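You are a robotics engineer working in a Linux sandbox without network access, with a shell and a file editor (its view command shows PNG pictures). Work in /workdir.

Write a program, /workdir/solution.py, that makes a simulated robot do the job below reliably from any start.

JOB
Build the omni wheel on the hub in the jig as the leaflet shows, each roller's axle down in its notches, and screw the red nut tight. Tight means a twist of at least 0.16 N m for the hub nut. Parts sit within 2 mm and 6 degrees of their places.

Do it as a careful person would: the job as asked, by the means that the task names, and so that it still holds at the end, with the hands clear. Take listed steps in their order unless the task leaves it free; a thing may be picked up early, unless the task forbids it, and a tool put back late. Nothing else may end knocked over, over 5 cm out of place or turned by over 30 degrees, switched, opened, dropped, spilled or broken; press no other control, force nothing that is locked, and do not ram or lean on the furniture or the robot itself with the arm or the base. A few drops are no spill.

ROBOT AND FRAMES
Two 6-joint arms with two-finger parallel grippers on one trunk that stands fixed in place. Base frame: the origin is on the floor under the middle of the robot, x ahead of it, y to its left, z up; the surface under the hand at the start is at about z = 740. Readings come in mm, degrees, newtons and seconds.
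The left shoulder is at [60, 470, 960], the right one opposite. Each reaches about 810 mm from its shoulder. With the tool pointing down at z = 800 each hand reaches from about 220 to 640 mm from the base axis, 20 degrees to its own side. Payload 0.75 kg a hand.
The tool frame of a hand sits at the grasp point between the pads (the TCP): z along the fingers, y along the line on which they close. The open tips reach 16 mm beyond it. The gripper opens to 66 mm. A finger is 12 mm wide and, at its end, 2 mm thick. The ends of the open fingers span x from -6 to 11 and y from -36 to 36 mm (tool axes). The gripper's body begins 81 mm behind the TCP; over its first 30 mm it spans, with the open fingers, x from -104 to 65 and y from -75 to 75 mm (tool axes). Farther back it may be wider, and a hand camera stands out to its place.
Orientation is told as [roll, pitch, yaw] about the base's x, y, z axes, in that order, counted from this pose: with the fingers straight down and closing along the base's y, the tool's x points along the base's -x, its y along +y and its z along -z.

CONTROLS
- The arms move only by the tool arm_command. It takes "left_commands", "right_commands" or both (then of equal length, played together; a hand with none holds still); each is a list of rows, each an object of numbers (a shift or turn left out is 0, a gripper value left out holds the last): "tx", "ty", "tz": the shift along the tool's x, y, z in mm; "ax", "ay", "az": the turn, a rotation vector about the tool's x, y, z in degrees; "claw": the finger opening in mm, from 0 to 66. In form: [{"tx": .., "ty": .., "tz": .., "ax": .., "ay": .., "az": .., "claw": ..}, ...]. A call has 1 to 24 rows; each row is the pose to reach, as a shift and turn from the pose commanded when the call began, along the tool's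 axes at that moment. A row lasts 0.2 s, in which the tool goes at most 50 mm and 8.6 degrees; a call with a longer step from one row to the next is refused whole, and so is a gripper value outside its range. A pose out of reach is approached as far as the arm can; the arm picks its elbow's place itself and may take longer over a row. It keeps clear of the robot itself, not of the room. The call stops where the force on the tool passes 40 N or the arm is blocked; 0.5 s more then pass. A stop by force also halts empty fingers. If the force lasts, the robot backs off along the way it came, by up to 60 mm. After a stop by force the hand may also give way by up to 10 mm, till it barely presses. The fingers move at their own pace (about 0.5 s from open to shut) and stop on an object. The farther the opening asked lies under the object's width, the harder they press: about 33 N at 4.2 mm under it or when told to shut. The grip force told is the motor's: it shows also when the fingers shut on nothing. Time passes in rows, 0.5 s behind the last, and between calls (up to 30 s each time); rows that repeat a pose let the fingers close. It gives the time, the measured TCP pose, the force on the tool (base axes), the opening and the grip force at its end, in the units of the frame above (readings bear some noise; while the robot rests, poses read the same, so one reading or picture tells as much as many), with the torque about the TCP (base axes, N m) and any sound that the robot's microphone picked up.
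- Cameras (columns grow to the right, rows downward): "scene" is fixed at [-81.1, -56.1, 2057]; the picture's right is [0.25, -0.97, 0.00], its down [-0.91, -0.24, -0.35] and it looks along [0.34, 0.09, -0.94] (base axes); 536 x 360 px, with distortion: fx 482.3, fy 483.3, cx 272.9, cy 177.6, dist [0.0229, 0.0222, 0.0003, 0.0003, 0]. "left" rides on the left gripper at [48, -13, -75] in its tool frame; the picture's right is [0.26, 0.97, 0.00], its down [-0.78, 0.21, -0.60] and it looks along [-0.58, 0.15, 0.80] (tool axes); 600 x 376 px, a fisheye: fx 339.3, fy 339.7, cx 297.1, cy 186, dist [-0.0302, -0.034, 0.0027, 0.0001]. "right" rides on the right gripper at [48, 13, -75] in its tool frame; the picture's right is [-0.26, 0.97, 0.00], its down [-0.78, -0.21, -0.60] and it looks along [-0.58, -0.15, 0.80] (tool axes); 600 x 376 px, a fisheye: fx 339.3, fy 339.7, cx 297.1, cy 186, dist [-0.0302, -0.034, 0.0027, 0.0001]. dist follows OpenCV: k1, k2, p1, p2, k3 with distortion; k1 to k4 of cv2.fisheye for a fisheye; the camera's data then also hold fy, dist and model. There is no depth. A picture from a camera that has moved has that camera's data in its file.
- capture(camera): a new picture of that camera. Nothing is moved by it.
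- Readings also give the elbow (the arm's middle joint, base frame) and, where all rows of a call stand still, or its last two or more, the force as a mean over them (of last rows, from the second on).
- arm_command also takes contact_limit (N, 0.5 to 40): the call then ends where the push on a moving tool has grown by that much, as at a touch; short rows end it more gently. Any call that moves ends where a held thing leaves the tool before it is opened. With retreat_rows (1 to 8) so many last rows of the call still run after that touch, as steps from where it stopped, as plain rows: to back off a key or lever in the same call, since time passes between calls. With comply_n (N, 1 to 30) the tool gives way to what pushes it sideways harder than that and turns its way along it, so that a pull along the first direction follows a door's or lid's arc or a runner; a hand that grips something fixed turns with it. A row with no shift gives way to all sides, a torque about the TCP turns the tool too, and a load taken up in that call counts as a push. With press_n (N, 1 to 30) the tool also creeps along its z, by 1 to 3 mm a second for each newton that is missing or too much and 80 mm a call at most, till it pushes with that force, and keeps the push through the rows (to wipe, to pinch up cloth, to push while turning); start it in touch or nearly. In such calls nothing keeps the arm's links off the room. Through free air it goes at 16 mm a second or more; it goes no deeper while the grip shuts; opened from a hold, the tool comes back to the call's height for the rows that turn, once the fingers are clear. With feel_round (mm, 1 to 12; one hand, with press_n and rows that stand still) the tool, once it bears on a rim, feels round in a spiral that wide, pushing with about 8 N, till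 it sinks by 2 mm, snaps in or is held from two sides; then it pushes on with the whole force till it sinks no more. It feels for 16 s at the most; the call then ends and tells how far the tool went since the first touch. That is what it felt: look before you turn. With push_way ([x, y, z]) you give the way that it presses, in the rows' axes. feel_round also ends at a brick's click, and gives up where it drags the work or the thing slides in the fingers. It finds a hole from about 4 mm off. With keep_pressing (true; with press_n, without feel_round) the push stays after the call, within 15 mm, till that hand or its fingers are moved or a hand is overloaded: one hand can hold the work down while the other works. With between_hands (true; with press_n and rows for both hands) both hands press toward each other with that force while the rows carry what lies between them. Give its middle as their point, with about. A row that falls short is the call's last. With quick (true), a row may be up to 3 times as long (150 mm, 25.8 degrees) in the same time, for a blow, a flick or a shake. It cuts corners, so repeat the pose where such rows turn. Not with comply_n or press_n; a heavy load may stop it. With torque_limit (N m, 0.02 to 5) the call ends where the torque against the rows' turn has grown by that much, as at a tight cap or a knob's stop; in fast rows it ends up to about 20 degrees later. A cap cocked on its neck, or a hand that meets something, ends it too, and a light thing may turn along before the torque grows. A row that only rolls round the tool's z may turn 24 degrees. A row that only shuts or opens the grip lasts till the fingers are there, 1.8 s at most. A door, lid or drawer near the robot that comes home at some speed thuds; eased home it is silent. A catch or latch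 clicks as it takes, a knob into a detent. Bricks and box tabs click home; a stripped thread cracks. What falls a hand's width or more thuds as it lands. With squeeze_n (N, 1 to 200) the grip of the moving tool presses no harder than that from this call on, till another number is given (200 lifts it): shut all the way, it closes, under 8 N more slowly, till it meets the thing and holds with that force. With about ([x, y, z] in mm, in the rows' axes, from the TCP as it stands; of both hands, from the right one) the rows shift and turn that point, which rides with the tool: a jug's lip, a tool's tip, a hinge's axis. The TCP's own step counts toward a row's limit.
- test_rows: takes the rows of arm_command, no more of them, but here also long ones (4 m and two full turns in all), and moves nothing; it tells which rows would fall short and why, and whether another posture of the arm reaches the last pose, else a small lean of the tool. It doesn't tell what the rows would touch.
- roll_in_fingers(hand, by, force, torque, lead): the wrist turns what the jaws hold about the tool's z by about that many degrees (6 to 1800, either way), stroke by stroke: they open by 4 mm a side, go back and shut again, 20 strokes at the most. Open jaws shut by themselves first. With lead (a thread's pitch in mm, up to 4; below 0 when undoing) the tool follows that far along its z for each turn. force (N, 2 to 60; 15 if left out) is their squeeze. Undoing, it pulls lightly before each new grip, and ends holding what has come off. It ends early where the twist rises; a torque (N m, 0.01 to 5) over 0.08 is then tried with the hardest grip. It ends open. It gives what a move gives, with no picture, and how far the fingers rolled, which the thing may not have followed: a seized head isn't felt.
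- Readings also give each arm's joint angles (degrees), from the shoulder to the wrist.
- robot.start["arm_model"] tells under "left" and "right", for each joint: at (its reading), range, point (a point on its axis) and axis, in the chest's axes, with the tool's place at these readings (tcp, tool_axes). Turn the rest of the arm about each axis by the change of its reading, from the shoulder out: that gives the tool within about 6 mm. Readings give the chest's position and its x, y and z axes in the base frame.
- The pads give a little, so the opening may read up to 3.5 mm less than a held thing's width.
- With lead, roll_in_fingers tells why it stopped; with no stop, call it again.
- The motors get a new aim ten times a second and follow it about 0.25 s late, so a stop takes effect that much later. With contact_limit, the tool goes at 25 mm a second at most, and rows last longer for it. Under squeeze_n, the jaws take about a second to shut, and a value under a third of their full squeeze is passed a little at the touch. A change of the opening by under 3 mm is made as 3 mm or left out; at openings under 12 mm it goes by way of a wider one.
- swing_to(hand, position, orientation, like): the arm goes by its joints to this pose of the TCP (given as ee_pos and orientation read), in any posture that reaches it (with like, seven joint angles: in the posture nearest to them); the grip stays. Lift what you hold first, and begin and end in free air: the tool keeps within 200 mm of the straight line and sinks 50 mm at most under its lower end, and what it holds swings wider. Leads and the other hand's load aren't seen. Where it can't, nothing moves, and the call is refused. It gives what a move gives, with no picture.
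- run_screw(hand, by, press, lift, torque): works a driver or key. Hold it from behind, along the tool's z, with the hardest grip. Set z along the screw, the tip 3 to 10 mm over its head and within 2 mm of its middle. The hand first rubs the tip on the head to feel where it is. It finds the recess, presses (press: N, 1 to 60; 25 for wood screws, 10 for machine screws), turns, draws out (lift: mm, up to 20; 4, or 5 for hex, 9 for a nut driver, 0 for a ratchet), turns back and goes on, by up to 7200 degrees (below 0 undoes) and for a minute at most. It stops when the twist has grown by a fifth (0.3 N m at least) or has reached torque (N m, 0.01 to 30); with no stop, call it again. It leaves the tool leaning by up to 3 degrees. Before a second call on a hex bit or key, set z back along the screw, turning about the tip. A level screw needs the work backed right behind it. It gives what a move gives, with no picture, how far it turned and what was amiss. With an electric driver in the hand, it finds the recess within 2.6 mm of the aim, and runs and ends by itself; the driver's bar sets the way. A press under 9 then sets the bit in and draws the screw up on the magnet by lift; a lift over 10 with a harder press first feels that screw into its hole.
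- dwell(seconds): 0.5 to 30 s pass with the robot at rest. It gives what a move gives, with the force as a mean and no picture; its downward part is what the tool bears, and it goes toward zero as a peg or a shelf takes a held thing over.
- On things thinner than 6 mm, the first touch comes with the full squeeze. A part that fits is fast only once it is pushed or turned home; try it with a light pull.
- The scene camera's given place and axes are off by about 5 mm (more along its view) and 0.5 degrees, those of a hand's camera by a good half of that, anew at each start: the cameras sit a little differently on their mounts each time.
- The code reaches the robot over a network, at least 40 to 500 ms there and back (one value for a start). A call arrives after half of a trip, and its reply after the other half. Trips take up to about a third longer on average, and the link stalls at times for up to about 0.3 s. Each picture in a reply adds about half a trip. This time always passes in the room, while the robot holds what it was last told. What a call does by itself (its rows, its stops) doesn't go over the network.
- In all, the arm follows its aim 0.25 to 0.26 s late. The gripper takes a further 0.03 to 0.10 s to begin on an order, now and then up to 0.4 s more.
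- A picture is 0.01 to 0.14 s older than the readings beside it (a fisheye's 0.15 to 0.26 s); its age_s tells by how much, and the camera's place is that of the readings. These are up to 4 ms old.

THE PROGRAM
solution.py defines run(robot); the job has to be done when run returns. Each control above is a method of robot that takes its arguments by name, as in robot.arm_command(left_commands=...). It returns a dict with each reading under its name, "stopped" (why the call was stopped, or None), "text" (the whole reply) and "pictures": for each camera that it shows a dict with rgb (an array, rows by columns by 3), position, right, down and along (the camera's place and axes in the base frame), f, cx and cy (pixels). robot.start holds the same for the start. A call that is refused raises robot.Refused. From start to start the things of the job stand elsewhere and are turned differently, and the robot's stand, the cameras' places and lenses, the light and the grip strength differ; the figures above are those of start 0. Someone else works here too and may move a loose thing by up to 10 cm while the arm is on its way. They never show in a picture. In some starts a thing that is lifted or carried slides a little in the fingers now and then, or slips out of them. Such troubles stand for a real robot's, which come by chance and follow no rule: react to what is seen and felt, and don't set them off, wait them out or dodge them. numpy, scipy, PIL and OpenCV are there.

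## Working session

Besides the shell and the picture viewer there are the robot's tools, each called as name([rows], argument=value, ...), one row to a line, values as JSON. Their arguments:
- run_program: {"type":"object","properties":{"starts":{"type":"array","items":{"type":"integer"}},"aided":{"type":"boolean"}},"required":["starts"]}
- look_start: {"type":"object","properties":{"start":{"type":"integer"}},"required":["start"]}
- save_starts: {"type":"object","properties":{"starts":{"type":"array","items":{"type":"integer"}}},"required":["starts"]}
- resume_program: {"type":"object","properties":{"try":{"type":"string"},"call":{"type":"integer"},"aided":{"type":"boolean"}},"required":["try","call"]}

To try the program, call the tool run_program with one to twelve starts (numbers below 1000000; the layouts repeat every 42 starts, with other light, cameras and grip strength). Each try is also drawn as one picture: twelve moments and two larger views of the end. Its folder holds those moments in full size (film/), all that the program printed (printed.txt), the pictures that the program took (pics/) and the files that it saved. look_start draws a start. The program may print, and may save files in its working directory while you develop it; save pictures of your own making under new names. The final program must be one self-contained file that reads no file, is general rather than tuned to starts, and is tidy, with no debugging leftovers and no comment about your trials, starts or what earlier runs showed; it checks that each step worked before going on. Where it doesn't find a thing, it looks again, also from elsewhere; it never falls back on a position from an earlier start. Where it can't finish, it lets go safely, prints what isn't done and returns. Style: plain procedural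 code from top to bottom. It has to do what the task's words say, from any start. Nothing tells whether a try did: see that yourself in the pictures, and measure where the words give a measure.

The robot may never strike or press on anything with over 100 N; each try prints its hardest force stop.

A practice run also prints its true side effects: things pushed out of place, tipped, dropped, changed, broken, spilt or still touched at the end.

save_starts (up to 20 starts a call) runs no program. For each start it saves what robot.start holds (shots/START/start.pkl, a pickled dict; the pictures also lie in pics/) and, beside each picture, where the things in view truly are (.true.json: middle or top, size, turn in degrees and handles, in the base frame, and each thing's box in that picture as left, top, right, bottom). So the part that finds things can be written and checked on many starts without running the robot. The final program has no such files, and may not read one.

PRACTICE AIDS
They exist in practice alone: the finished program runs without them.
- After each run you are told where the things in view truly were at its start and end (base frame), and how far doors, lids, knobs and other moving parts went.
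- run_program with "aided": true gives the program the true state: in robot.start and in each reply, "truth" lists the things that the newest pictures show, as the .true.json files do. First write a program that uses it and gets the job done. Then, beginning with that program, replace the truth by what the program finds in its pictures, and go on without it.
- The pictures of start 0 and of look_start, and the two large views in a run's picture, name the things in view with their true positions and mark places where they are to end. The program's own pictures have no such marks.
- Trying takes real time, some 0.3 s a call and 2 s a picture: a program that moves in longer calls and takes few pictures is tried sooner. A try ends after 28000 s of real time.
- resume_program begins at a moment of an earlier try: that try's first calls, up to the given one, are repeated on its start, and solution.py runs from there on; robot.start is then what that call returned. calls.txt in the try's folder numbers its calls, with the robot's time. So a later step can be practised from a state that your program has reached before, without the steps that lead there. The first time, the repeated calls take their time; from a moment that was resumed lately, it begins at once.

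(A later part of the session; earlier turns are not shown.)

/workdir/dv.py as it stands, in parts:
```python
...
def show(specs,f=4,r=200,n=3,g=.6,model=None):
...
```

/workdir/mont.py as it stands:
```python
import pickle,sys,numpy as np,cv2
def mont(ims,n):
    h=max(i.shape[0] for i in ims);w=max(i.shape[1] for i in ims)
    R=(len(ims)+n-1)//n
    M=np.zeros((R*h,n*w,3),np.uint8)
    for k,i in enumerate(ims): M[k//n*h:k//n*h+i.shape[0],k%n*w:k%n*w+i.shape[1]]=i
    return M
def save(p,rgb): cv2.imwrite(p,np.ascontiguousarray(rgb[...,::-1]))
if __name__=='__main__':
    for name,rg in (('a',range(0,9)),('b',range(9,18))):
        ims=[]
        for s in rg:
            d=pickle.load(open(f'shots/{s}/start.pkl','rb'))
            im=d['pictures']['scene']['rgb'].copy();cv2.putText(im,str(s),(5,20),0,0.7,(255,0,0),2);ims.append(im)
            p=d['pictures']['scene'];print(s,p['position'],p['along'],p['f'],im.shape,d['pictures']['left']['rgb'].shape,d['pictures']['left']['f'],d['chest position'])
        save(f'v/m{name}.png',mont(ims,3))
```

run_program(starts=[4,9,16,27], aided=true)

```text
start 4: the program ran to its end; ended at 980 s after 719 calls; force stops 0; side effects: none; picture: runs/024_start4/film.png
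truly, at the start (base frame, mm): notched plate middle [325.0, -338.0, 747.0], turned -77.0 degrees; star plate middle [480.0, -360.0, 748.0], turned 0.0 degrees; rubber roller middle [417.0, -17.0, 761.0], turned -78.0 degrees; rubber roller middle [339.0, -211.0, 752.0], turned -53.0 degrees; rubber roller middle [565.0, -257.0, 752.0], turned -76.0 degrees; rubber roller middle [281.0, -138.0, 752.0], turned 177.0 degrees; rubber roller middle [565.0, -139.0, 752.0], turned -16.0 degrees; rubber roller middle [482.0, 134.0, 752.0], turned -146.0 degrees; rubber roller middle [386.0, 132.0, 752.0], turned 83.0 degrees; rubber roller middle [579.0, -10.0, 752.0], turned -6.0 degrees; hub nut middle [340.0, -94.0, 747.0], turned -124.0 degrees; parts board middle [409.0, 24.0, 746.0], turned -90.0 degrees; wheel hub middle [440.0, -170.0, 782.0], turned -90.0 degrees; leaflet middle [732.0, -117.0, 873.0], turned -82.0 degrees; red plug middle [486.0, -591.0, 746.0], turned -90.0 degrees
truly, at the end (base frame, mm): notched plate middle [440.0, -170.0, 779.0], turned -88.0 degrees; star plate middle [440.0, -170.0, 795.0], turned 2.0 degrees; rubber roller middle [406.0, -207.0, 784.0], turned -133.0 degrees; rubber roller middle [442.0, -220.0, 784.0], turned -88.0 degrees; rubber roller middle [474.0, -134.0, 784.0], turned -133.0 degrees; rubber roller middle [476.0, -204.0, 784.0], turned 137.0 degrees; rubber roller middle [490.0, -169.0, 784.0], turned 2.0 degrees; rubber roller middle [439.0, -120.0, 784.0], turned -87.0 degrees; rubber roller middle [403.0, -137.0, 784.0], turned -43.0 degrees; rubber roller middle [390.0, -171.0, 784.0], turned 2.0 degrees; hub nut middle [440.0, -170.0, 812.0], turned -32.0 degrees; red lead middle [393.0, -615.0, 743.0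]; black lead middle [388.0, -720.0, 743.0]; red plug middle [486.0, -591.0, 746.0], turned -90.0 degrees; red plug middle [486.0, -639.0, 746.0], turned -90.0 degrees; black plug middle [487.0, -696.0, 746.0], turned -90.0 degrees
ck 1 call 20 t 48
ck 2 call 108 t 157
ck 3 call 149 t 199
ck 4 call 187 t 240
ck 5 call 230 t 300
ck 6 call 293 t 366
ck 7 call 336 t 422
ck 8 call 404 t 507
ck 9 call 440 t 546
ck 10 call 495 t 600
ck 11 call 540 t 652
ck 12 call 715 t 966
ck 13 call 719 t 980

start 9: the program ran to its end; ended at 772 s after 511 calls; force stops 3, the hardest at 45 N; side effects: none; picture: runs/024_start9/film.png
truly, at the start (base frame, mm): notched plate middle [376.0, -243.0, 747.0], turned -118.0 degrees; star plate middle [549.0, -228.0, 748.0], turned 18.0 degrees; rubber roller middle [378.0, -89.0, 752.0], turned 143.0 degrees; rubber roller middle [636.0, 30.0, 752.0], turned -84.0 degrees; rubber roller middle [466.0, 68.0, 752.0], turned 88.0 degrees; rubber roller middle [422.0, 267.0, 752.0], turned 147.0 degrees; rubber roller middle [445.0, -128.0, 752.0], turned -3.0 degrees; rubber roller middle [621.0, 3.0, 752.0], turned 24.0 degrees; rubber roller middle [641.0, 267.0, 752.0], turned 129.0 degrees; rubber roller middle [335.0, 131.0, 752.0], turned 56.0 degrees; hub nut middle [399.0, -5.0, 747.0], turned 151.0 degrees; wheel hub middle [490.0, -20.0, 782.0], turned -90.0 degrees; parts board middle [515.0, 144.0, 746.0], turned -91.0 degrees
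truly, at the end (base frame, mm): notched plate middle [490.0, -20.0, 779.0], turned 179.0 degrees; star plate middle [549.0, -228.0, 748.0], turned 18.0 degrees; rubber roller middle [440.0, -20.0, 784.0], turned 179.0 degrees; rubber roller middle [627.0, 64.0, 752.0], turned 91.0 degrees; rubber roller middle [488.0, -69.0, 784.0], turned 90.0 degrees; rubber roller middle [455.0, 16.0, 784.0], turned -46.0 degrees; rubber roller middle [454.0, -55.0, 784.0], turned -136.0 degrees; rubber roller middle [524.0, -55.0, 784.0], turned -46.0 degrees; rubber roller middle [490.0, 30.0, 784.0], turned 89.0 degrees; rubber roller middle [526.0, 15.0, 784.0], turned 43.0 degrees; hub nut middle [399.0, -5.0, 747.0], turned 151.0 degrees; red plug middle [537.0, -489.0, 746.0], turned -90.0 degrees; black plug middle [537.0, -546.0, 746.0], turned -90.0 degrees; red plug middle [537.0, -441.0, 746.0], turned -90.0 degrees; black plug middle [537.0, -594.0, 746.0], turned -90.0 degrees; red lead middle [443.0, -465.0, 743.0]
ck 1 call 18 t 43
ck 2 call 99 t 151
ck 3 call 138 t 196
ck 4 call 177 t 241
ck 5 call 219 t 290
ck 6 call 287 t 381
ck 7 call 346 t 431
ck 8 call 386 t 480
ck 9 call 424 t 523
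Traceback (most recent call last):
  File "solution.py", line 1651, in dev_run
    try: body(Rob(robot))
         ~~~~^^^^^^^^^^^^
  File "solution.py", line 1671, in body
    steps[k]();checkpoint(k+1)
    ~~~~~~~~^^
  File "solution.py", line 1517, in mount_roller
    bring(ROLLER, empty, seat_roller)
    ~~~~~^^^^^^^^^^^^^^^^^^^^^^^^^^^^
  File "solution.py", line 1381, in bring
    raise Trouble("the %s would not go into place" % model.name)
<run_path>.Trouble: the roller would not go into place

start 16: the program ran to its end; ended at 1537 s after 981 calls; force stops 1, the hardest at 42 N; side effects: none; picture: runs/024_start16/film.png
truly, at the start (base frame, mm): notched plate middle [378.0, -273.0, 747.0], turned -40.0 degrees; star plate middle [581.0, -194.0, 748.0], turned -81.0 degrees; rubber roller middle [315.0, -2.0, 752.0], turned -35.0 degrees; rubber roller middle [609.0, -4.0, 752.0], turned -26.0 degrees; rubber roller middle [609.0, -76.0, 752.0], turned -58.0 degrees; rubber roller middle [515.0, 45.0, 761.0], turned 5.0 degrees; rubber roller middle [540.0, 211.0, 752.0], turned 0.0 degrees; rubber roller middle [313.0, -64.0, 752.0], turned -13.0 degrees; rubber roller middle [381.0, -13.0, 752.0], turned -157.0 degrees; rubber roller middle [597.0, 214.0, 752.0], turned 136.0 degrees; hub nut middle [447.0, 210.0, 747.0], turned -77.0 degrees; parts board middle [480.0, 105.0, 746.0], turned -90.0 degrees; wheel hub middle [490.0, -70.0, 782.0], turned -90.0 degrees
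truly, at the end (base frame, mm): notched plate middle [490.0, -70.0, 779.0], turned -92.0 degrees; star plate middle [490.0, -70.0, 795.0], turned -92.0 degrees; rubber roller middle [488.0, -120.0, 784.0], turned -93.0 degrees; rubber roller middle [523.0, -107.0, 784.0], turned -48.0 degrees; rubber roller middle [540.0, -73.0, 784.0], turned -3.0 degrees; rubber roller middle [526.0, -36.0, 784.0], turned 43.0 degrees; rubber roller middle [456.0, -33.0, 784.0], turned -47.0 degrees; rubber roller middle [440.0, -68.0, 784.0], turned -3.0 degrees; rubber roller middle [454.0, -104.0, 784.0], turned -137.0 degrees; rubber roller middle [492.0, -20.0, 784.0], turned 87.0 degrees; hub nut middle [490.0, -70.0, 812.0], turned -12.0 degrees; black lead middle [438.0, -620.0, 743.0]; red lead middle [443.0, -515.0, 743.0]; black plug middle [537.0, -596.0, 746.0], turned -90.0 degrees; red plug middle [536.0, -539.0, 746.0], turned -90.0 degrees; black plug middle [537.0, -644.0, 746.0], turned -90.0 degrees
ck 1 call 20 t 50
ck 2 call 87 t 172
ck 3 call 122 t 212
ck 4 call 165 t 269
ck 5 call 200 t 312
ck 6 call 268 t 410
ck 7 call 313 t 459
ck 8 call 371 t 532
ck 9 call 421 t 598
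ck 10 call 453 t 635
ck 11 call 541 t 751
ck 12 call 979 t 1528
ck 13 call 981 t 1537

start 27: the program ran to its end; ended at 1201 s after 853 calls; force stops 0; side effects: none; picture: runs/024_start27/film.png
truly, at the start (base frame, mm): notched plate middle [416.0, -123.0, 747.0], turned -32.0 degrees; star plate middle [632.0, -135.0, 748.0], turned 159.0 degrees; rubber roller middle [390.0, 312.0, 752.0], turned -100.0 degrees; rubber roller middle [567.0, 301.0, 752.0], turned 109.0 degrees; rubber roller middle [538.0, 159.0, 761.0], turned 4.0 degrees; rubber roller middle [662.0, 76.0, 752.0], turned -14.0 degrees; rubber roller middle [359.0, 160.0, 752.0], turned -18.0 degrees; rubber roller middle [727.0, 225.0, 752.0], turned 41.0 degrees; rubber roller middle [576.0, 201.0, 761.0], turned 116.0 degrees; rubber roller middle [386.0, 35.0, 752.0], turned 180.0 degrees; hub nut middle [438.0, 41.0, 747.0], turned -105.0 degrees; parts board middle [543.0, 203.0, 746.0], turned -90.0 degrees; wheel hub middle [540.0, 30.0, 782.0], turned -90.0 degrees
truly, at the end (base frame, mm): notched plate middle [540.0, 30.0, 779.0], turned -3.0 degrees; star plate middle [540.0, 30.0, 795.0], turned 178.0 degrees; rubber roller middle [577.0, 63.0, 784.0], turned 42.0 degrees; rubber roller middle [507.0, 68.0, 784.0], turned 132.0 degrees; rubber roller middle [574.0, -6.0, 784.0], turned -48.0 degrees; rubber roller middle [543.0, 80.0, 784.0], turned 87.0 degrees; rubber roller middle [503.0, -3.0, 784.0], turned 42.0 degrees; rubber roller middle [590.0, 28.0, 784.0], turned -3.0 degrees; rubber roller middle [490.0, 33.0, 784.0], turned 177.0 degrees; rubber roller middle [537.0, -20.0, 784.0], turned 87.0 degrees; hub nut middle [540.0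, 30.0, 812.0], turned -109.0 degrees; black lead middle [488.0, -520.0, 743.0]
ck 1 call 19 t 46
ck 2 call 65 t 104
ck 3 call 109 t 147
ck 4 call 144 t 186
ck 5 call 201 t 260
ck 6 call 252 t 311
ck 7 call 292 t 355
ck 8 call 328 t 402
ck 9 call 371 t 458
ck 10 call 436 t 543
ck 11 call 485 t 620
ck 12 call 850 t 1191
ck 13 call 853 t 1200
```

```bash
cd /workdir && python3 rep.py '024*' && grep -n -A200 'checkpoint 9' runs/024_start9/log.txt | cut -c1-190 | grep -v nudge | head -120
```

```text
024_start16 |1 20:fetch_from 23:fetch_from 37:!!the held thing left the tool [] 38:take-F |2 |3 |4 |5 214:put_down |6 |7 |8 |9 |10 475:!!the held thing left the tool [] 476:take-F 494:!!the held thing left the tool [] 495:take-F |11 559:put_down 807:!!the held thing left the tool [] 844:!!the force on the tool passed its limit at 42 N (the readings 867:!!the held thing left the tool [] 881:!!the held thing left the tool [] 895:!!the held thing left the tool [] 921:!!the held thing left the tool [] 934:!!the held thing left the tool [] 948:!!the held thing left the tool [] |12 |13 strokes 29
024_start27 |1 19:fetch_from |2 |3 |4 158:put_down |5 |6 |7 |8 |9 383:put_down |10 |11 |12 |13 strokes 27
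024_start4 |1 55:seat_plate-F 55:put_down |2 |3 |4 |5 265:short6.1 |6 |7 352:put_down |8 |9 |10 |11 |12 |13 strokes 9
024_start9 |1 18:fetch_from 21:fetch_from 35:put_down |2 |3 |4 |5 237:put_down |6 |7 |8 |9 430:take-F 436:take-F 442:take-F 445:examine-F 451:examine-F 459:take-F 467:take-F 475:take-F 481:examine-F 487:examine-F 493:examine-F 499:examine-F 506:!!the force on the tool passed its limit at 40 N (the readings 507:take-F 508:!!the force on the tool passed its limit at 40 N (the readings 509:take-F 510:!!the force on the tool passed its limit at 45 N (the readings 511:take-F strokes 0
649: 424   523 === checkpoint 9
650- 424   523 locate roller
651- 424   523 -> roller[626.  11. 752.]
652- 424   523 plan_move roller[626.  11. 752.] [.] -> plan(left inf g0 <[543.1 -13.6 783.3] y0.9 t0.0>)
653- 424   523 locate roller
654- 424   523 -> roller[626.  11. 752.]
655- 424   523 plan_move roller[626.  11. 752.] [.] -> plan(left inf g0 <[543.1 -13.6 783.3] y0.9 t0.0>)
656- 424   523 locate roller
657- 424   523 -> roller[626.  11. 752.]
658- 424   523 plan_move roller[626.  11. 752.] [.] -> plan(left inf g0 <[543.1 -13.6 783.3] y0.9 t0.0>)
659- 424   523 locate roller
660- 424   523  examine roller[ 540. -536.  752.] 50
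661- 426   543   travel right <[ 512.6 -536.   885.4] y-180.0 t5.0> err [ 2.1 -1.3  1.1] [-0.  -0.3 -0.2] j [-11.  34.  80.   4.  63.  -9.] True
662- 427   543   fit roller #427 49 0.79 d [ 13.9  -3.8 -17.7] own [ 13.9  -3.8 -17.7] rot [0.1 0.  0.3]
663- 427   543   fit nut #427 53 0.41 d [ 15.7  10.9 -26.2] own [ 15.7  10.9 -26.2] rot [ 0.7  2.1 -0. ]
664- 427   543  -> True
665- 427   543 -> roller[ 554. -540.  752.]
666- 427   543 plan_move roller[ 554. -540.  752.] [.] -> plan(right 1.8 g14 <[543.1 -13.6 783.3] y0.9 t0.0>)
667- 427   543 take roller[ 554. -540.  752.] plan(right 1.8 g14 <[543.1 -13.6 783.3] y0.9 t0.0>)
668- 429   550  travel right <[ 554.  -558.4  795.6] y90.3 t20.1> err [-2.   0.6 -1.2] [-0.3  0.5  0.3] j [-19.  59.  61.  22.  71.  64.] True
669- 430   550  fit roller #430 42 0.66 d [-8.  -1.2 -0. ] own [ 8.   1.2 -0. ] rot [-1.7 -0.   0.6]
670- 430   550 -> False
671- 430   550 locate roller
672- 430   550  examine roller[ 554. -540.  752.] 50
673- 432   557   travel right <[ 526.5 -539.8  885.4] y-180.0 t5.0> err [ 2.2 -1.8  2.7] [-0.  -0.4 -0.3] j [-11.  37.  75.   4.  65.  -9.] True
674- 433   557   fit roller #433 51 0.80 d [ -3.3   4.5 -11.4] own [  3.3  -4.5 -11.4] rot [1.4 0.  0.5]
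675- 433   557   fit nut #433 47 0.37 d [13.6  6.3 -8.7] own [13.6  6.3 -8.7] rot [1.7 0.5 0. ]
676- 433   557  -> True
677- 433   557 -> roller[ 551. -535.  752.]
678- 433   557 plan_move roller[ 551. -535.  752.] [.] -> plan(right 1.7 g14 <[543.1 -13.6 783.3] y0.9 t0.0>)
679- 433   557 take roller[ 551. -535.  752.] plan(right 1.7 g14 <[543.1 -13.6 783.3] y0.9 t0.0>)
680- 435   564  travel right <[ 550.8 -552.8  796. ] y90.8 t18.7> err [-2.8  1.1 -1.8] [-0.1  0.6  0.3] j [-18.  57.  63.  21.  70.  65.] True
681- 436   564  fit roller #436 33 0.52 d [ 0.5 -6.   7.9] own [-0.4  6.2  7.7] rot [-1.4  0.  -0.5]
682- 436   564 -> False
683- 436   564 locate roller
684- 436   564  examine roller[ 551. -535.  752.] 50
685- 438   571   travel right <[ 523.1 -535.3  885.4] y-180.0 t5.0> err [ 1.9 -1.3  2.2] [ 0.1 -0.4 -0.5] j [-11.  36.  77.   4.  64.  -9.] True
686- 439   571   fit roller #439 54 0.87 d [  1.1  -4.5 -14.1] own [ -1.    4.2 -14.2] rot [-0.9  0.  -0.7]
687- 439   571   fit nut #439 45 0.35 d [ 5.8  3.5 12.8] own [ 5.8  3.5 12.8] rot [ 1.5 -0.6  0. ]
688- 439   571  -> True
689- 439   571 -> roller[ 552. -540.  752.]
690- 439   571 plan_move roller[ 552. -540.  752.] [.] -> plan(right 1.8 g14 <[543.1 -13.6 783.3] y0.9 t0.0>)
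691- 439   571 take roller[ 552. -540.  752.] plan(right 1.8 g14 <[543.1 -13.6 783.3] y0.9 t0.0>)
692- 441   579  travel right <[ 551.7 -558.   795.7] y90.2 t19.6> err [-2.4  1.6 -1.6] [-0.1  0.4  0.4] j [-19.  58.  62.  22.  70.  64.] True
693- 442   579  fit roller #442 46 0.72 d [ -6.7   0.2 -26.7] own [  6.7  -0.4 -26.7] rot [-0.7 -0.   0.8]
694- 442   579 -> False
695- 442   579 locate roller
696- 442   579  examine roller[ 552. -540.  752.] 50
697- 444   586   travel right <[ 524.2 -539.8  885.4] y-180.0 t5.0> err [ 1.1 -1.6  2.2] [-0.1 -0.3 -0.1] j [-11.  36.  76.   3.  65.  -9.] True
698- 445   586   fit roller #445 40 0.65 d [ -2.6   4.4 -13.5] own [ -4.7  -2.3 -13.5] rot [-1.7  0.1 -4.7]
699- 445   586  -> False
700- 445   586  survey
701- 447   591   travel right <[ 183.  -581.6 1005.7] y137.9 t3.3> err [0.2 0.1 2. ] [-0.4 -0.3 -0.1] j [-45. -25. 120.  -0.  85.   0.] True
702- 448   591  examine roller[630.  70. 752.] 75
703- 450   599   travel left <[585.9  95.5 826.9] y150.0 t30.0> err [-3.1  0.2 -2. ] [0.4 0.6 0. ] j [-36.  61.  50.   2.  41.  -6.] True
704- 451   599   fit roller #451 49 0.77 d [ 0.6  2.9 -2.3] own [ 2.8 -0.9 -2.3] rot [-0.1  0.  -3.3]
705- 451   599  -> False
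706- 451   599  survey
707- 453   607   travel left <[ 181.7  593.  1009.1] y-133.1 t1.3> err [1.  0.1 2.3] [ 0.1  0.  -0.1] j [ 45. -25. 120.   0.  85.  -0.] True
708- 454   607  examine roller[630.  70. 752.] 50
709- 456   615   travel left <[600.4  87.1 807.7] y150.0 t30.0> err [-2.1 -0.2 -1.7] [ 0.3  0.5 -0.2] j [-36.  67.  42.   1.  42.  -5.] True
710- 457   615   fit roller #457 50 0.78 d [-7.2  5.3  3.4] own [4.5 7.7 3.4] rot [0.2 0.  5.4]
711- 457   615  -> True
712- 457   615 -> roller[623.  75. 752.]
713- 457   615 plan_move roller[623.  75. 752.] [.] -> plan(left 10.3 g23 None)
714- 457   615 take roller[623.  75. 752.] plan(left 10.3 g23 None)
715- 458   625  travel left <[600.   84.4 794.9] y124.5 t33.2> err [1.9 1.5 1.4] [ 0.1 -0.1  0.3] j [-37.  66.  46.   8.  36.  11.] True
716- 459   625  fit roller #459 47 0.73 d [ 2.1  1.3 -2.5] own [-0.4  2.1 -2.8] rot [-0.4 -0.  -0.9]
717- 459   625 -> False
718- 459   625 locate roller
719- 459   625  survey
720- 461   633   travel left <[ 181.7  593.  1005.7] y-133.1 t1.3> err [0.6 0.9 2.3] [0.1 0.1 0. ] j [ 45. -25. 119.   0.  85.  -0.] True
721- 462   633  examine roller[630.  70. 752.] 50
722- 464   641   travel left <[600.4  87.1 807.7] y150.0 t30.0> err [-2.6  0.3 -3.2] [ 0.6  0.6 -0.4] j [-36.  67.  42.   1.  43.  -5.] True
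723- 465   641   fit roller #465 51 0.80 d [ 0.6  2.2 -2.5] own [ 2.1 -0.8 -2.5] rot [-0.3  0.  -3.1]
724- 465   641  -> True
725- 465   641 -> roller[631.  72. 752.]
726- 465   641 plan_move roller[631.  72. 752.] [.] -> plan(left 12.0 g23 None)
727- 465   641 take roller[631.  72. 752.] plan(left 12.0 g23 None)
728- 466   650  travel left <[606.8  83.6 793.8] y129.6 t35.9> err [1.3 1.7 0.1] [0.1 0.1 0.2] j [-36.  67.  47.   6.  31.   8.] True
729- 467   650  fit roller #467 43 0.67 d [-6.4  4.6  3.1] own [-5.5 -6.1  1.8] rot [ 0.7 -0.  -2.8]
730- 467   650 -> False
731- 467   650 locate roller
732- 467   650  survey
733- 469   658   travel left <[ 181.7  593.  1011.5] y-133.1 t1.3> err [0.6 0.8 1.3] [ 0.1  0.  -0.2] j [ 45. -25. 120.   0.  85.   0.] True
734- 470   658  examine roller[630.  70. 752.] 50
735- 472   666   travel left <[600.4  87.1 807.7] y150.0 t30.0> err [-1.9  0.5 -1.5] [ 0.2  0.5 -0.1] j [-36.  67.  42.   1.  42.  -5.] True
736- 473   666   fit roller #473 51 0.80 d [ 1.   2.2 -2.4] own [ 2.1 -1.2 -2.4] rot [-0.2  0.  -2.9]
737- 473   666  -> True
738- 473   666 -> roller[631.  72. 752.]
739- 473   666 plan_move roller[631.  72. 752.] [.] -> plan(left 12.1 g23 None)
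740- 473   666 take roller[631.  72. 752.] plan(left 12.1 g23 None)
741- 474   673  travel left <[607.2  83.6 793.8] y129.9 t35.8> err [1.4 2.3 1.2] [ 0.  -0.1  0. ] j [-36.  67.  47.   6.  31.   7.] True
742- 475   673  fit roller #475 41 0.64 d [-1.7  3.1  1.2] own [-3.4 -1.6  0.3] rot [-3.   0.  -9.4]
743- 475   673 -> False
744- 475   673 locate roller
745- 475   673  survey
746- 477   681   travel left <[ 181.7  593.  1011.4] y-133.1 t1.3> err [0.3 1.2 2. ] [ 0.   0.  -0.2] j [ 45. -25. 120.   0.  85.   0.] True
747- 478   681  examine roller[ 862. -110.  752.] 50
748- 480   688   travel right <[ 733.5 -210.8  862.5] y167.7 t50.0> err [-0.8 -1.8 -2.9] [-0.3  0.5 -0.3] j [14. 70. 34. 40. 37. -5.] True
749- 481   688   fit roller #481 26 0.50 d [-35.6  10.1 -11.7] own [-16.3  33.2 -11.7] rot [-1.4 -0.   3.8]
750- 481   688  -> False
751- 481   688  survey
752- 483   695   travel right <[ 183.  -581.6 1005.7] y137.9 t3.3> err [ 1.1 -0.5  2. ] [ 0.1 -0.3  0.2] j [-45. -25. 120.   0.  85.  -0.] True
753- 484   695  examine roller[630.  70. 752.] 75
754- 486   703   travel left <[585.9  95.5 826.9] y150.0 t30.0> err [-2.7 -0.6 -2.6] [ 0.3  0.5 -0.1] j [-36.  61.  50.   2.  41.  -6.] True
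755- 487   703   fit roller #487 47 0.73 d [ 1.1  2.7 -2.5] own [ 2.6 -1.4 -2.5] rot [ 0.  -0.  -3.2]
756- 487   703  -> False
757- 487   703  survey
758- 489   710   travel left <[ 181.7  593.  1009.1] y-133.1 t1.3> err [0.9 0.8 2.4] [ 0.1 -0.2 -0.1] j [ 45. -25. 120.  -0.  85.   0.] True
759- 490   710  examine roller[864. -98. 752.] 50
760- 492   718   travel right <[ 728.  -192.5  859.2] y-108.1 t50.0> err [-1.  -5.  -4.1] [-0.2  0.4 -0.3] j [ 20.  66.  42.  19.  24. -50.] True
761- 493   718   fit roller #493 17 0.27 d [ 22.9 -31.2   2.7] own [-36.9  11.7   2.7] rot [-0.3  0.  -4.9]
762- 493   718  -> False
763- 493   718  survey
764- 495   725   travel right <[ 183.  -581.6 1005.7] y137.9 t3.3> err [ 1.8 -0.8  0.9] [-0.1 -0.2  0.1] j [-45. -25. 120.   0.  85.   0.] True
765- 496   725  examine roller[ 630. -422.  752.] 75
766- 498   731   travel right <[ 595.4 -422.   909.9] y-180.0 t5.0> err [-1.8  0.4 -2. ] [-0.1  0.8  0.1] j [ 3. 48. 52.  2. 77.  6.] True
767- 499   731   fit roller #499 38 0.61 d [-5.   7.7 19.2] own [ 8.2  4.1 19.2] rot [-0.8  0.1 -4.2]
768- 499   731  -> False
```

```bash
cd /workdir && sed -n 1,200p runs/024_start9/log.txt | cut -c1-190 | grep -v nudge | awk '$1>=17 && $1<=62'; grep -A200 '^ 499 ' runs/024_start9/log.txt | cut -c1-260 | grep -v nudge
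```

```text
  17    43  travel left <[ 181.7  591.4 1010.8] y-133.6 t1.3> err [ 0.4 -0.3  2.3] [-0.1 -0.1 -0. ] j [ 45. -25. 120.  -0.  85.   0.] True
  18    43 === checkpoint 1
  18    43 fetch_from_behind_hub roller[640.  36. 752.]
  18    43  examine roller[640.  36. 752.] 50
  20    51   travel left <[606.9  56.1 804.6] y114.8 t35.0> err [-2.9 -0.7 -1.5] [ 0.5  0.7 -0.2] j [-38.  70.  38.   4.  38.  20.] True
  21    51   fit roller #21 45 0.96 d [-13.9 -25.2  -2.2] own [-23.  -17.4  -2.2] rot [-0.1  0.   0.8]
  21    51   fit roller #21 40 0.85 d [-7.7  9.   6.1] own [-3.4 11.4  6.1] rot [ 0.7 -0.   5.3]
  21    51  -> True
  21    51 fetch_from_behind_hub roller[626.  10. 752.]
  21    51  examine roller[626.  10. 752.] 50
  22    54   travel left <[598.3  37.1 804.5] y153.1 t35.0> err [-2.6 -0.1 -2.4] [ 0.6  0.5 -0. ] j [-37.  72.  35. -10.  39.  -1.] True
  23    54   fit roller #23 35 0.90 d [-1.3  0.7 -1.7] own [-0.9  1.1 -1.7] rot [0.2 0.  1.3]
  23    54  -> True
  23    54  take roller[625.  11. 752.] plan(left 22.4 g39 None)
  24    64   travel left <[596.   30.7 786.8] y125.1 t48.9> err [ 0.7 -0.6  1.6] [-0.1 -0.1 -0.2] j [-40.  69.  52.   4.  10.   7.] True
  25    64   fit roller #25 33 0.94 d [2.3 2.9 0.3] own [-3.3 -1.6 -0.3] rot [ 0.7 -0.   1. ]
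  30    68   glide left [628.2  12.6 750.7] [ 0.6 -0.4 -0.6] 8 -> 5.5
  32    70   glide left [628.2  12.6 750.7] [ 0.6 -0.4 -0.6] 0.3 -> 0.2
  33    71   set_claw left 0 -> None
  34    73   move_straight left [ 0.  0. 25.] -> True
  35    73   fit roller #35 40 0.74 d [ 2.1 -1.6 -0.3] own [-1.1  2.3 -0.6] rot [-0.2  0.   0.6]
  35    73  -> True
  35    73  put_down left <[322. -50. 752.] y144.0 t0.0>
  37    78   travel left <[326.6 -39.6 779.9] y80.6 t41.5> err [ 0.5  0.4 -1. ] [ 0.3 -0.1 -0.1] j [-50.  63.  63. -54.  52.  89.] True
  42    82   glide left [322. -50. 752.] [-0. -0. -1.] -14 -> 4.1
  42    82   let_go left
  43    83    set_claw left 43.4 -> None
  44    85    move_straight left [ 0.  0. 32.] -> True
  44    85 locate notched plate
  44    85  examine notched plate[ 374. -242.  740.] 80
  47    94   travel left <[ 181.7  591.4 1010.8] y-133.6 t1.3> err [0.6 0.3 2.5] [-0.1 -0.4 -0.2] j [ 45. -25. 120.  -0.  85.   1.] True
  49   100   travel right <[ 360.2 -250.   834.3] y-150.0 t5.0> err [-0.3 -1.3 -0.2] [-0.   0.2 -0.4] j [ 34.  24. 108.   5.  42.   3.] True
  50   100   fit notched plate #50 710 0.93 d [ 4.8  5.5 -2.4] own [ 7.1 -1.4 -2.4] rot [-0.9  0.4  1.3]
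  50   100  -> True
  50   100 -> notched plate[ 379. -237.  740.]
  50   100 plan_move notched plate[ 379. -237.  740.] [.] -> plan(right 1.6 g82 <[493.1 -14.3 771.8] y0.9 t0.0>)
  50   100 rehearse plan(right 1.6 g82 <[493.1 -14.3 771.8] y0.9 t0.0>)
  51   106  travel right <[492.6 -14.8 870.8] y-139.1 t15.0> err [-1.3 -0.4 -0.1] [-0.2  0.5 -0.1] j [46. 61. 36.  2. 67.  7.] True
  52   106  fit hub #52 210 0.76 d [-1.1 -0.4 -1.5] own [-1.1 -0.3 -1.5] rot [-0.6  0.2  0.5]
  53   107  travel right <[492.6 -14.8 837.8] y-139.1 t15.0> err [ 1.5 -0.3  1.4] [ 0.   0.2 -0.4] j [46. 64. 38.  2. 63.  7.] True
  54   107  fit hub #54 250 0.80 d [ 0.  -0.7 -0.3] own [ 0.  -0.7 -0.3] rot [-0.1  0.3 -0.4]
  54   107 -> True
  54   107 take notched plate[ 379. -237.  740.] plan(right 1.6 g82 <[493.1 -14.3 771.8] y0.9 t0.0>)
  56   112  travel right <[ 380.2 -245.6  797.9] y-78.6 t14.1> err [2.2 1.2 1.9] [ 0.1 -0.4  0.2] j [ 26.  33. 105.  26.  41. -93.] True
  57   112  fit notched plate #57 562 0.93 d [ 5.1 -0.1  0.9] own [ 2.3 -4.5  0.9] rot [-0.9 -1.1 -0.4]
  58   114  travel right <[ 383.8 -244.8  792.1] y-78.6 t14.5> err [2.8 1.4 2.1] [ 0.1 -0.4  0.1] j [ 26.  34. 105.  27.  39. -94.] True
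  59   114  fit notched plate #59 557 0.93 d [ 0.  -0.1 -0.3] own [-0.  -0.  -0.3] rot [-0. -0. -0.]
 499   731   fit roller #499 38 0.61 d [-5.   7.7 19.2] own [ 8.2  4.1 19.2] rot [-0.8  0.1 -4.2]
 499   731  -> False
 499   731  survey
 501   738   travel right <[ 183.  -581.6 1005.7] y137.9 t3.3> err [ 0.8 -1.1  1.3] [-0.1 -0.  -0.1] j [-45. -25. 120.  -0.  85.   0.] True
 502   738  examine roller[ 734. -496.  752.] 50
 504   744   travel right <[ 673.  -496.   873.8] y-180.0 t20.0> err [-0.5  0.4 -0.3] [-0.2  0.1 -0. ] j [-4. 56. 45.  3. 60. -2.] True
 505   744   fit roller #505 34 0.81 d [-29.2   8.2 -17.2] own [-29.2   8.2 -17.2] rot [-1.1 -0.   2.1]
 505   744  -> True
 505   744 -> roller[ 705. -488.  752.]
 505   744 plan_move roller[ 705. -488.  752.] [.] -> plan(right 3.3 g21 None)
 505   744 take roller[ 705. -488.  752.] plan(right 3.3 g21 None)
 506   753  !! arm_command stopped in row 3 (right hand): the force on the tool passed its limit at 40 N (the readings are from after the stop); the commanded pose is now the measured one []
 507   754  travel right <[ 686.9 -487.6  798.1] y-177.4 t25.0> err [-5.1 -8.2 60.9] [ 0.3  3.  -1.1] j [-4. 59. 47.  3. 54. -3.] False
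 507   754 -> False
 507   754 locate roller
 507   754 -> roller[ 705. -488.  752.]
 507   754 plan_move roller[ 705. -488.  752.] [.] -> plan(right 3.3 g21 None)
 507   754 take roller[ 705. -488.  752.] plan(right 3.3 g21 None)
 508   762  !! arm_command stopped in row 3 (right hand): the force on the tool passed its limit at 40 N (the readings are from after the stop); the commanded pose is now the measured one []
 509   763  travel right <[ 686.9 -487.6  798.1] y-177.4 t25.0> err [-1.5 -8.2 61.4] [-0.4  1.5  0.6] j [-4. 59. 48.  4. 52. -5.] False
 509   763 -> False
 509   763 locate roller
 509   763 -> roller[ 705. -488.  752.]
 509   763 plan_move roller[ 705. -488.  752.] [.] -> plan(right 3.3 g21 None)
 509   763 take roller[ 705. -488.  752.] plan(right 3.3 g21 None)
 510   772  !! arm_command stopped in row 3 (right hand): the force on the tool passed its limit at 45 N (the readings are from after the stop); the commanded pose is now the measured one []
 511   772  travel right <[ 686.9 -487.6  798.1] y-177.4 t25.0> err [ 2.4 -8.  60.8] [-1.1 -0.   2.3] j [-4. 59. 48.  4. 50. -7.] False
 511   772 -> False
 511   772 Traceback (most recent call last):
  File "solution.py", line 1651, in dev_run
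    try: body(Rob(robot))
         ~~~~^^^^^^^^^^^^
  File "solution.py", line 1671, in body
    steps[k]();checkpoint(k+1)
    ~~~~~~~~^^
  File "solution.py", line 1517, in mount_roller
    bring(ROLLER, empty, seat_roller)
    ~~~~~^^^^^^^^^^^^^^^^^^^^^^^^^^^^
  File "solution.py", line 1381, in bring
    raise Trouble("the %s would not go into place" % model.name)
<run_path>.Trouble: the roller would not go into place
```

View /workdir/runs/024_start9/film.png

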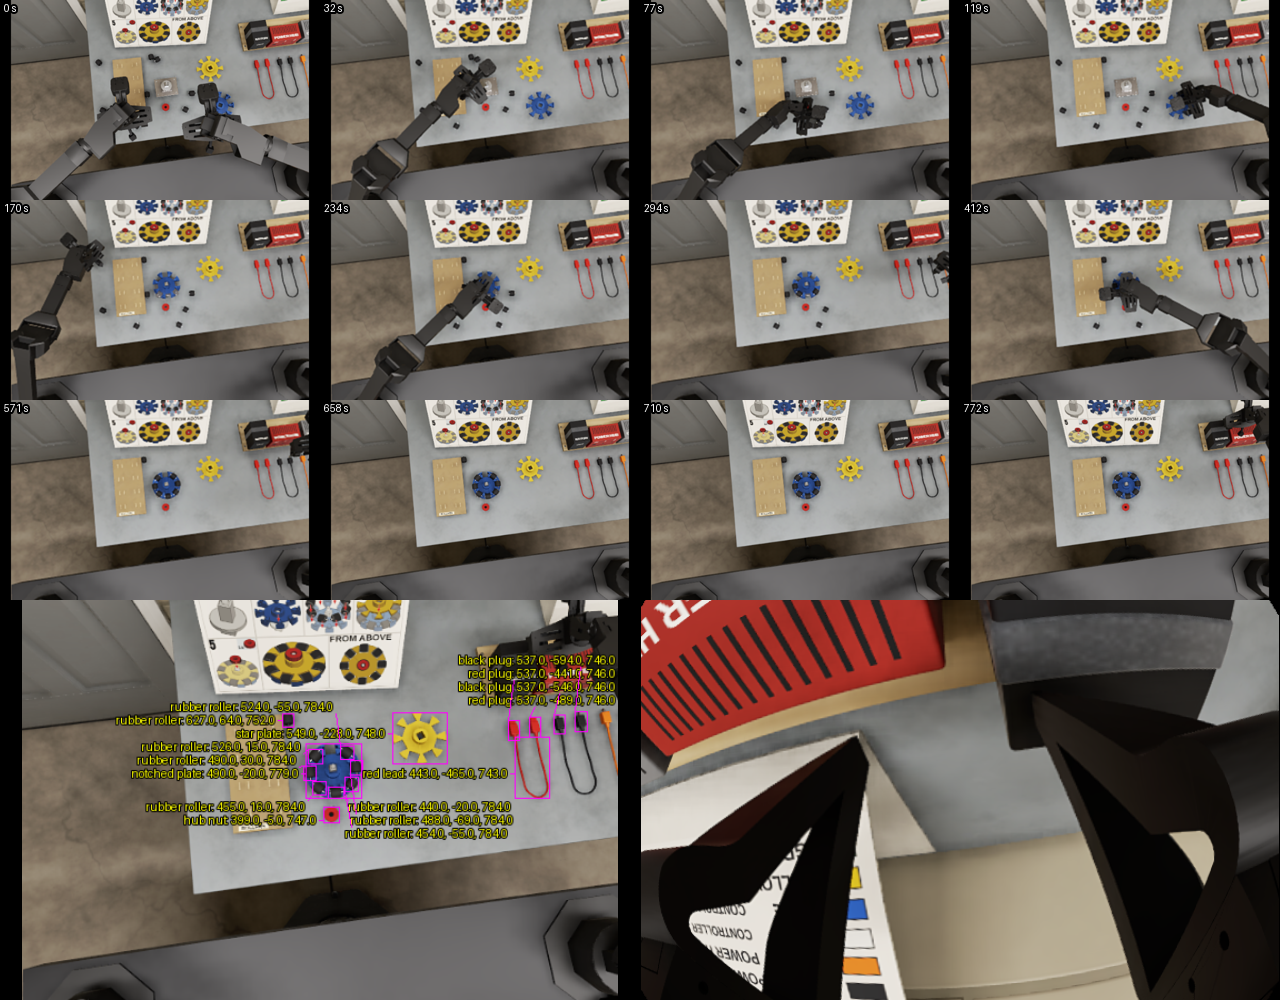

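```bash
cd /workdir && python3 -c "
from dv import *
show([('024_start9',k) for k in (21,451,459,467,433,505)],f=4,r=190,n=3)
" && cat e19.py
```

```text
from dv import *
rows=[]
for r in sorted(glob.glob('runs/02[12]*')):
    run,fits,moves,truth=load(r[5:])
    hub=[t for n in sorted(truth) if truth[n] for t in truth[n] if t['name']=='wheel hub'][0]['centre']
    off=np.array(hub[:2])-[F for F in fits if F['model']=='hub'][0]['guess'][:2,3]
    for F in fits:
        if F['doubt'][0]!=15 or F['model']=='hub' or F['guess'][2,3]>765: continue
        T=truth[F['pic'][0]] or []
        nm={'roller':'rubber roller','nut':'hub nut'}.get(F['model'],F['model'])
        c=np.array([t['centre'][:2] for t in T if t['name']==nm and t['centre'][2]<770]).reshape(-1,2)
        d=norm(c-F['pose'][:2,3]-off,axis=1).min() if len(c) else 999
        first=[f for f in fits if f['pic']==F['pic']][0] is F
        rows.append((run[-10:],F['pic'][0],F['model'],first,d,F['count'],F['share'],F['pose'][2,3]-F['guess'][2,3]))
for m in ('roller','nut','star plate','notched plate'):
  for first in (True,False):
    for lab,sel in (('true',lambda r:r[4]<22),('false',lambda r:r[4]>=22)):
        A=np.array([r[4:] for r in rows if r[2]==m and r[3]==first and sel(r)])
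        if len(A): print(m,first,lab,len(A),'share',np.percentile(A[:,2],[0,2,5,10,25,50,90,100]),'dz',np.percentile(A[:,3],[0,5,50,95,100]).round(1))
for r in rows:
    if r[2]=='roller' and r[4]<22 and (r[6]<0.75 or abs(r[7])>7) and r[3]: print(r[:2],np.array(r[4:]))
```

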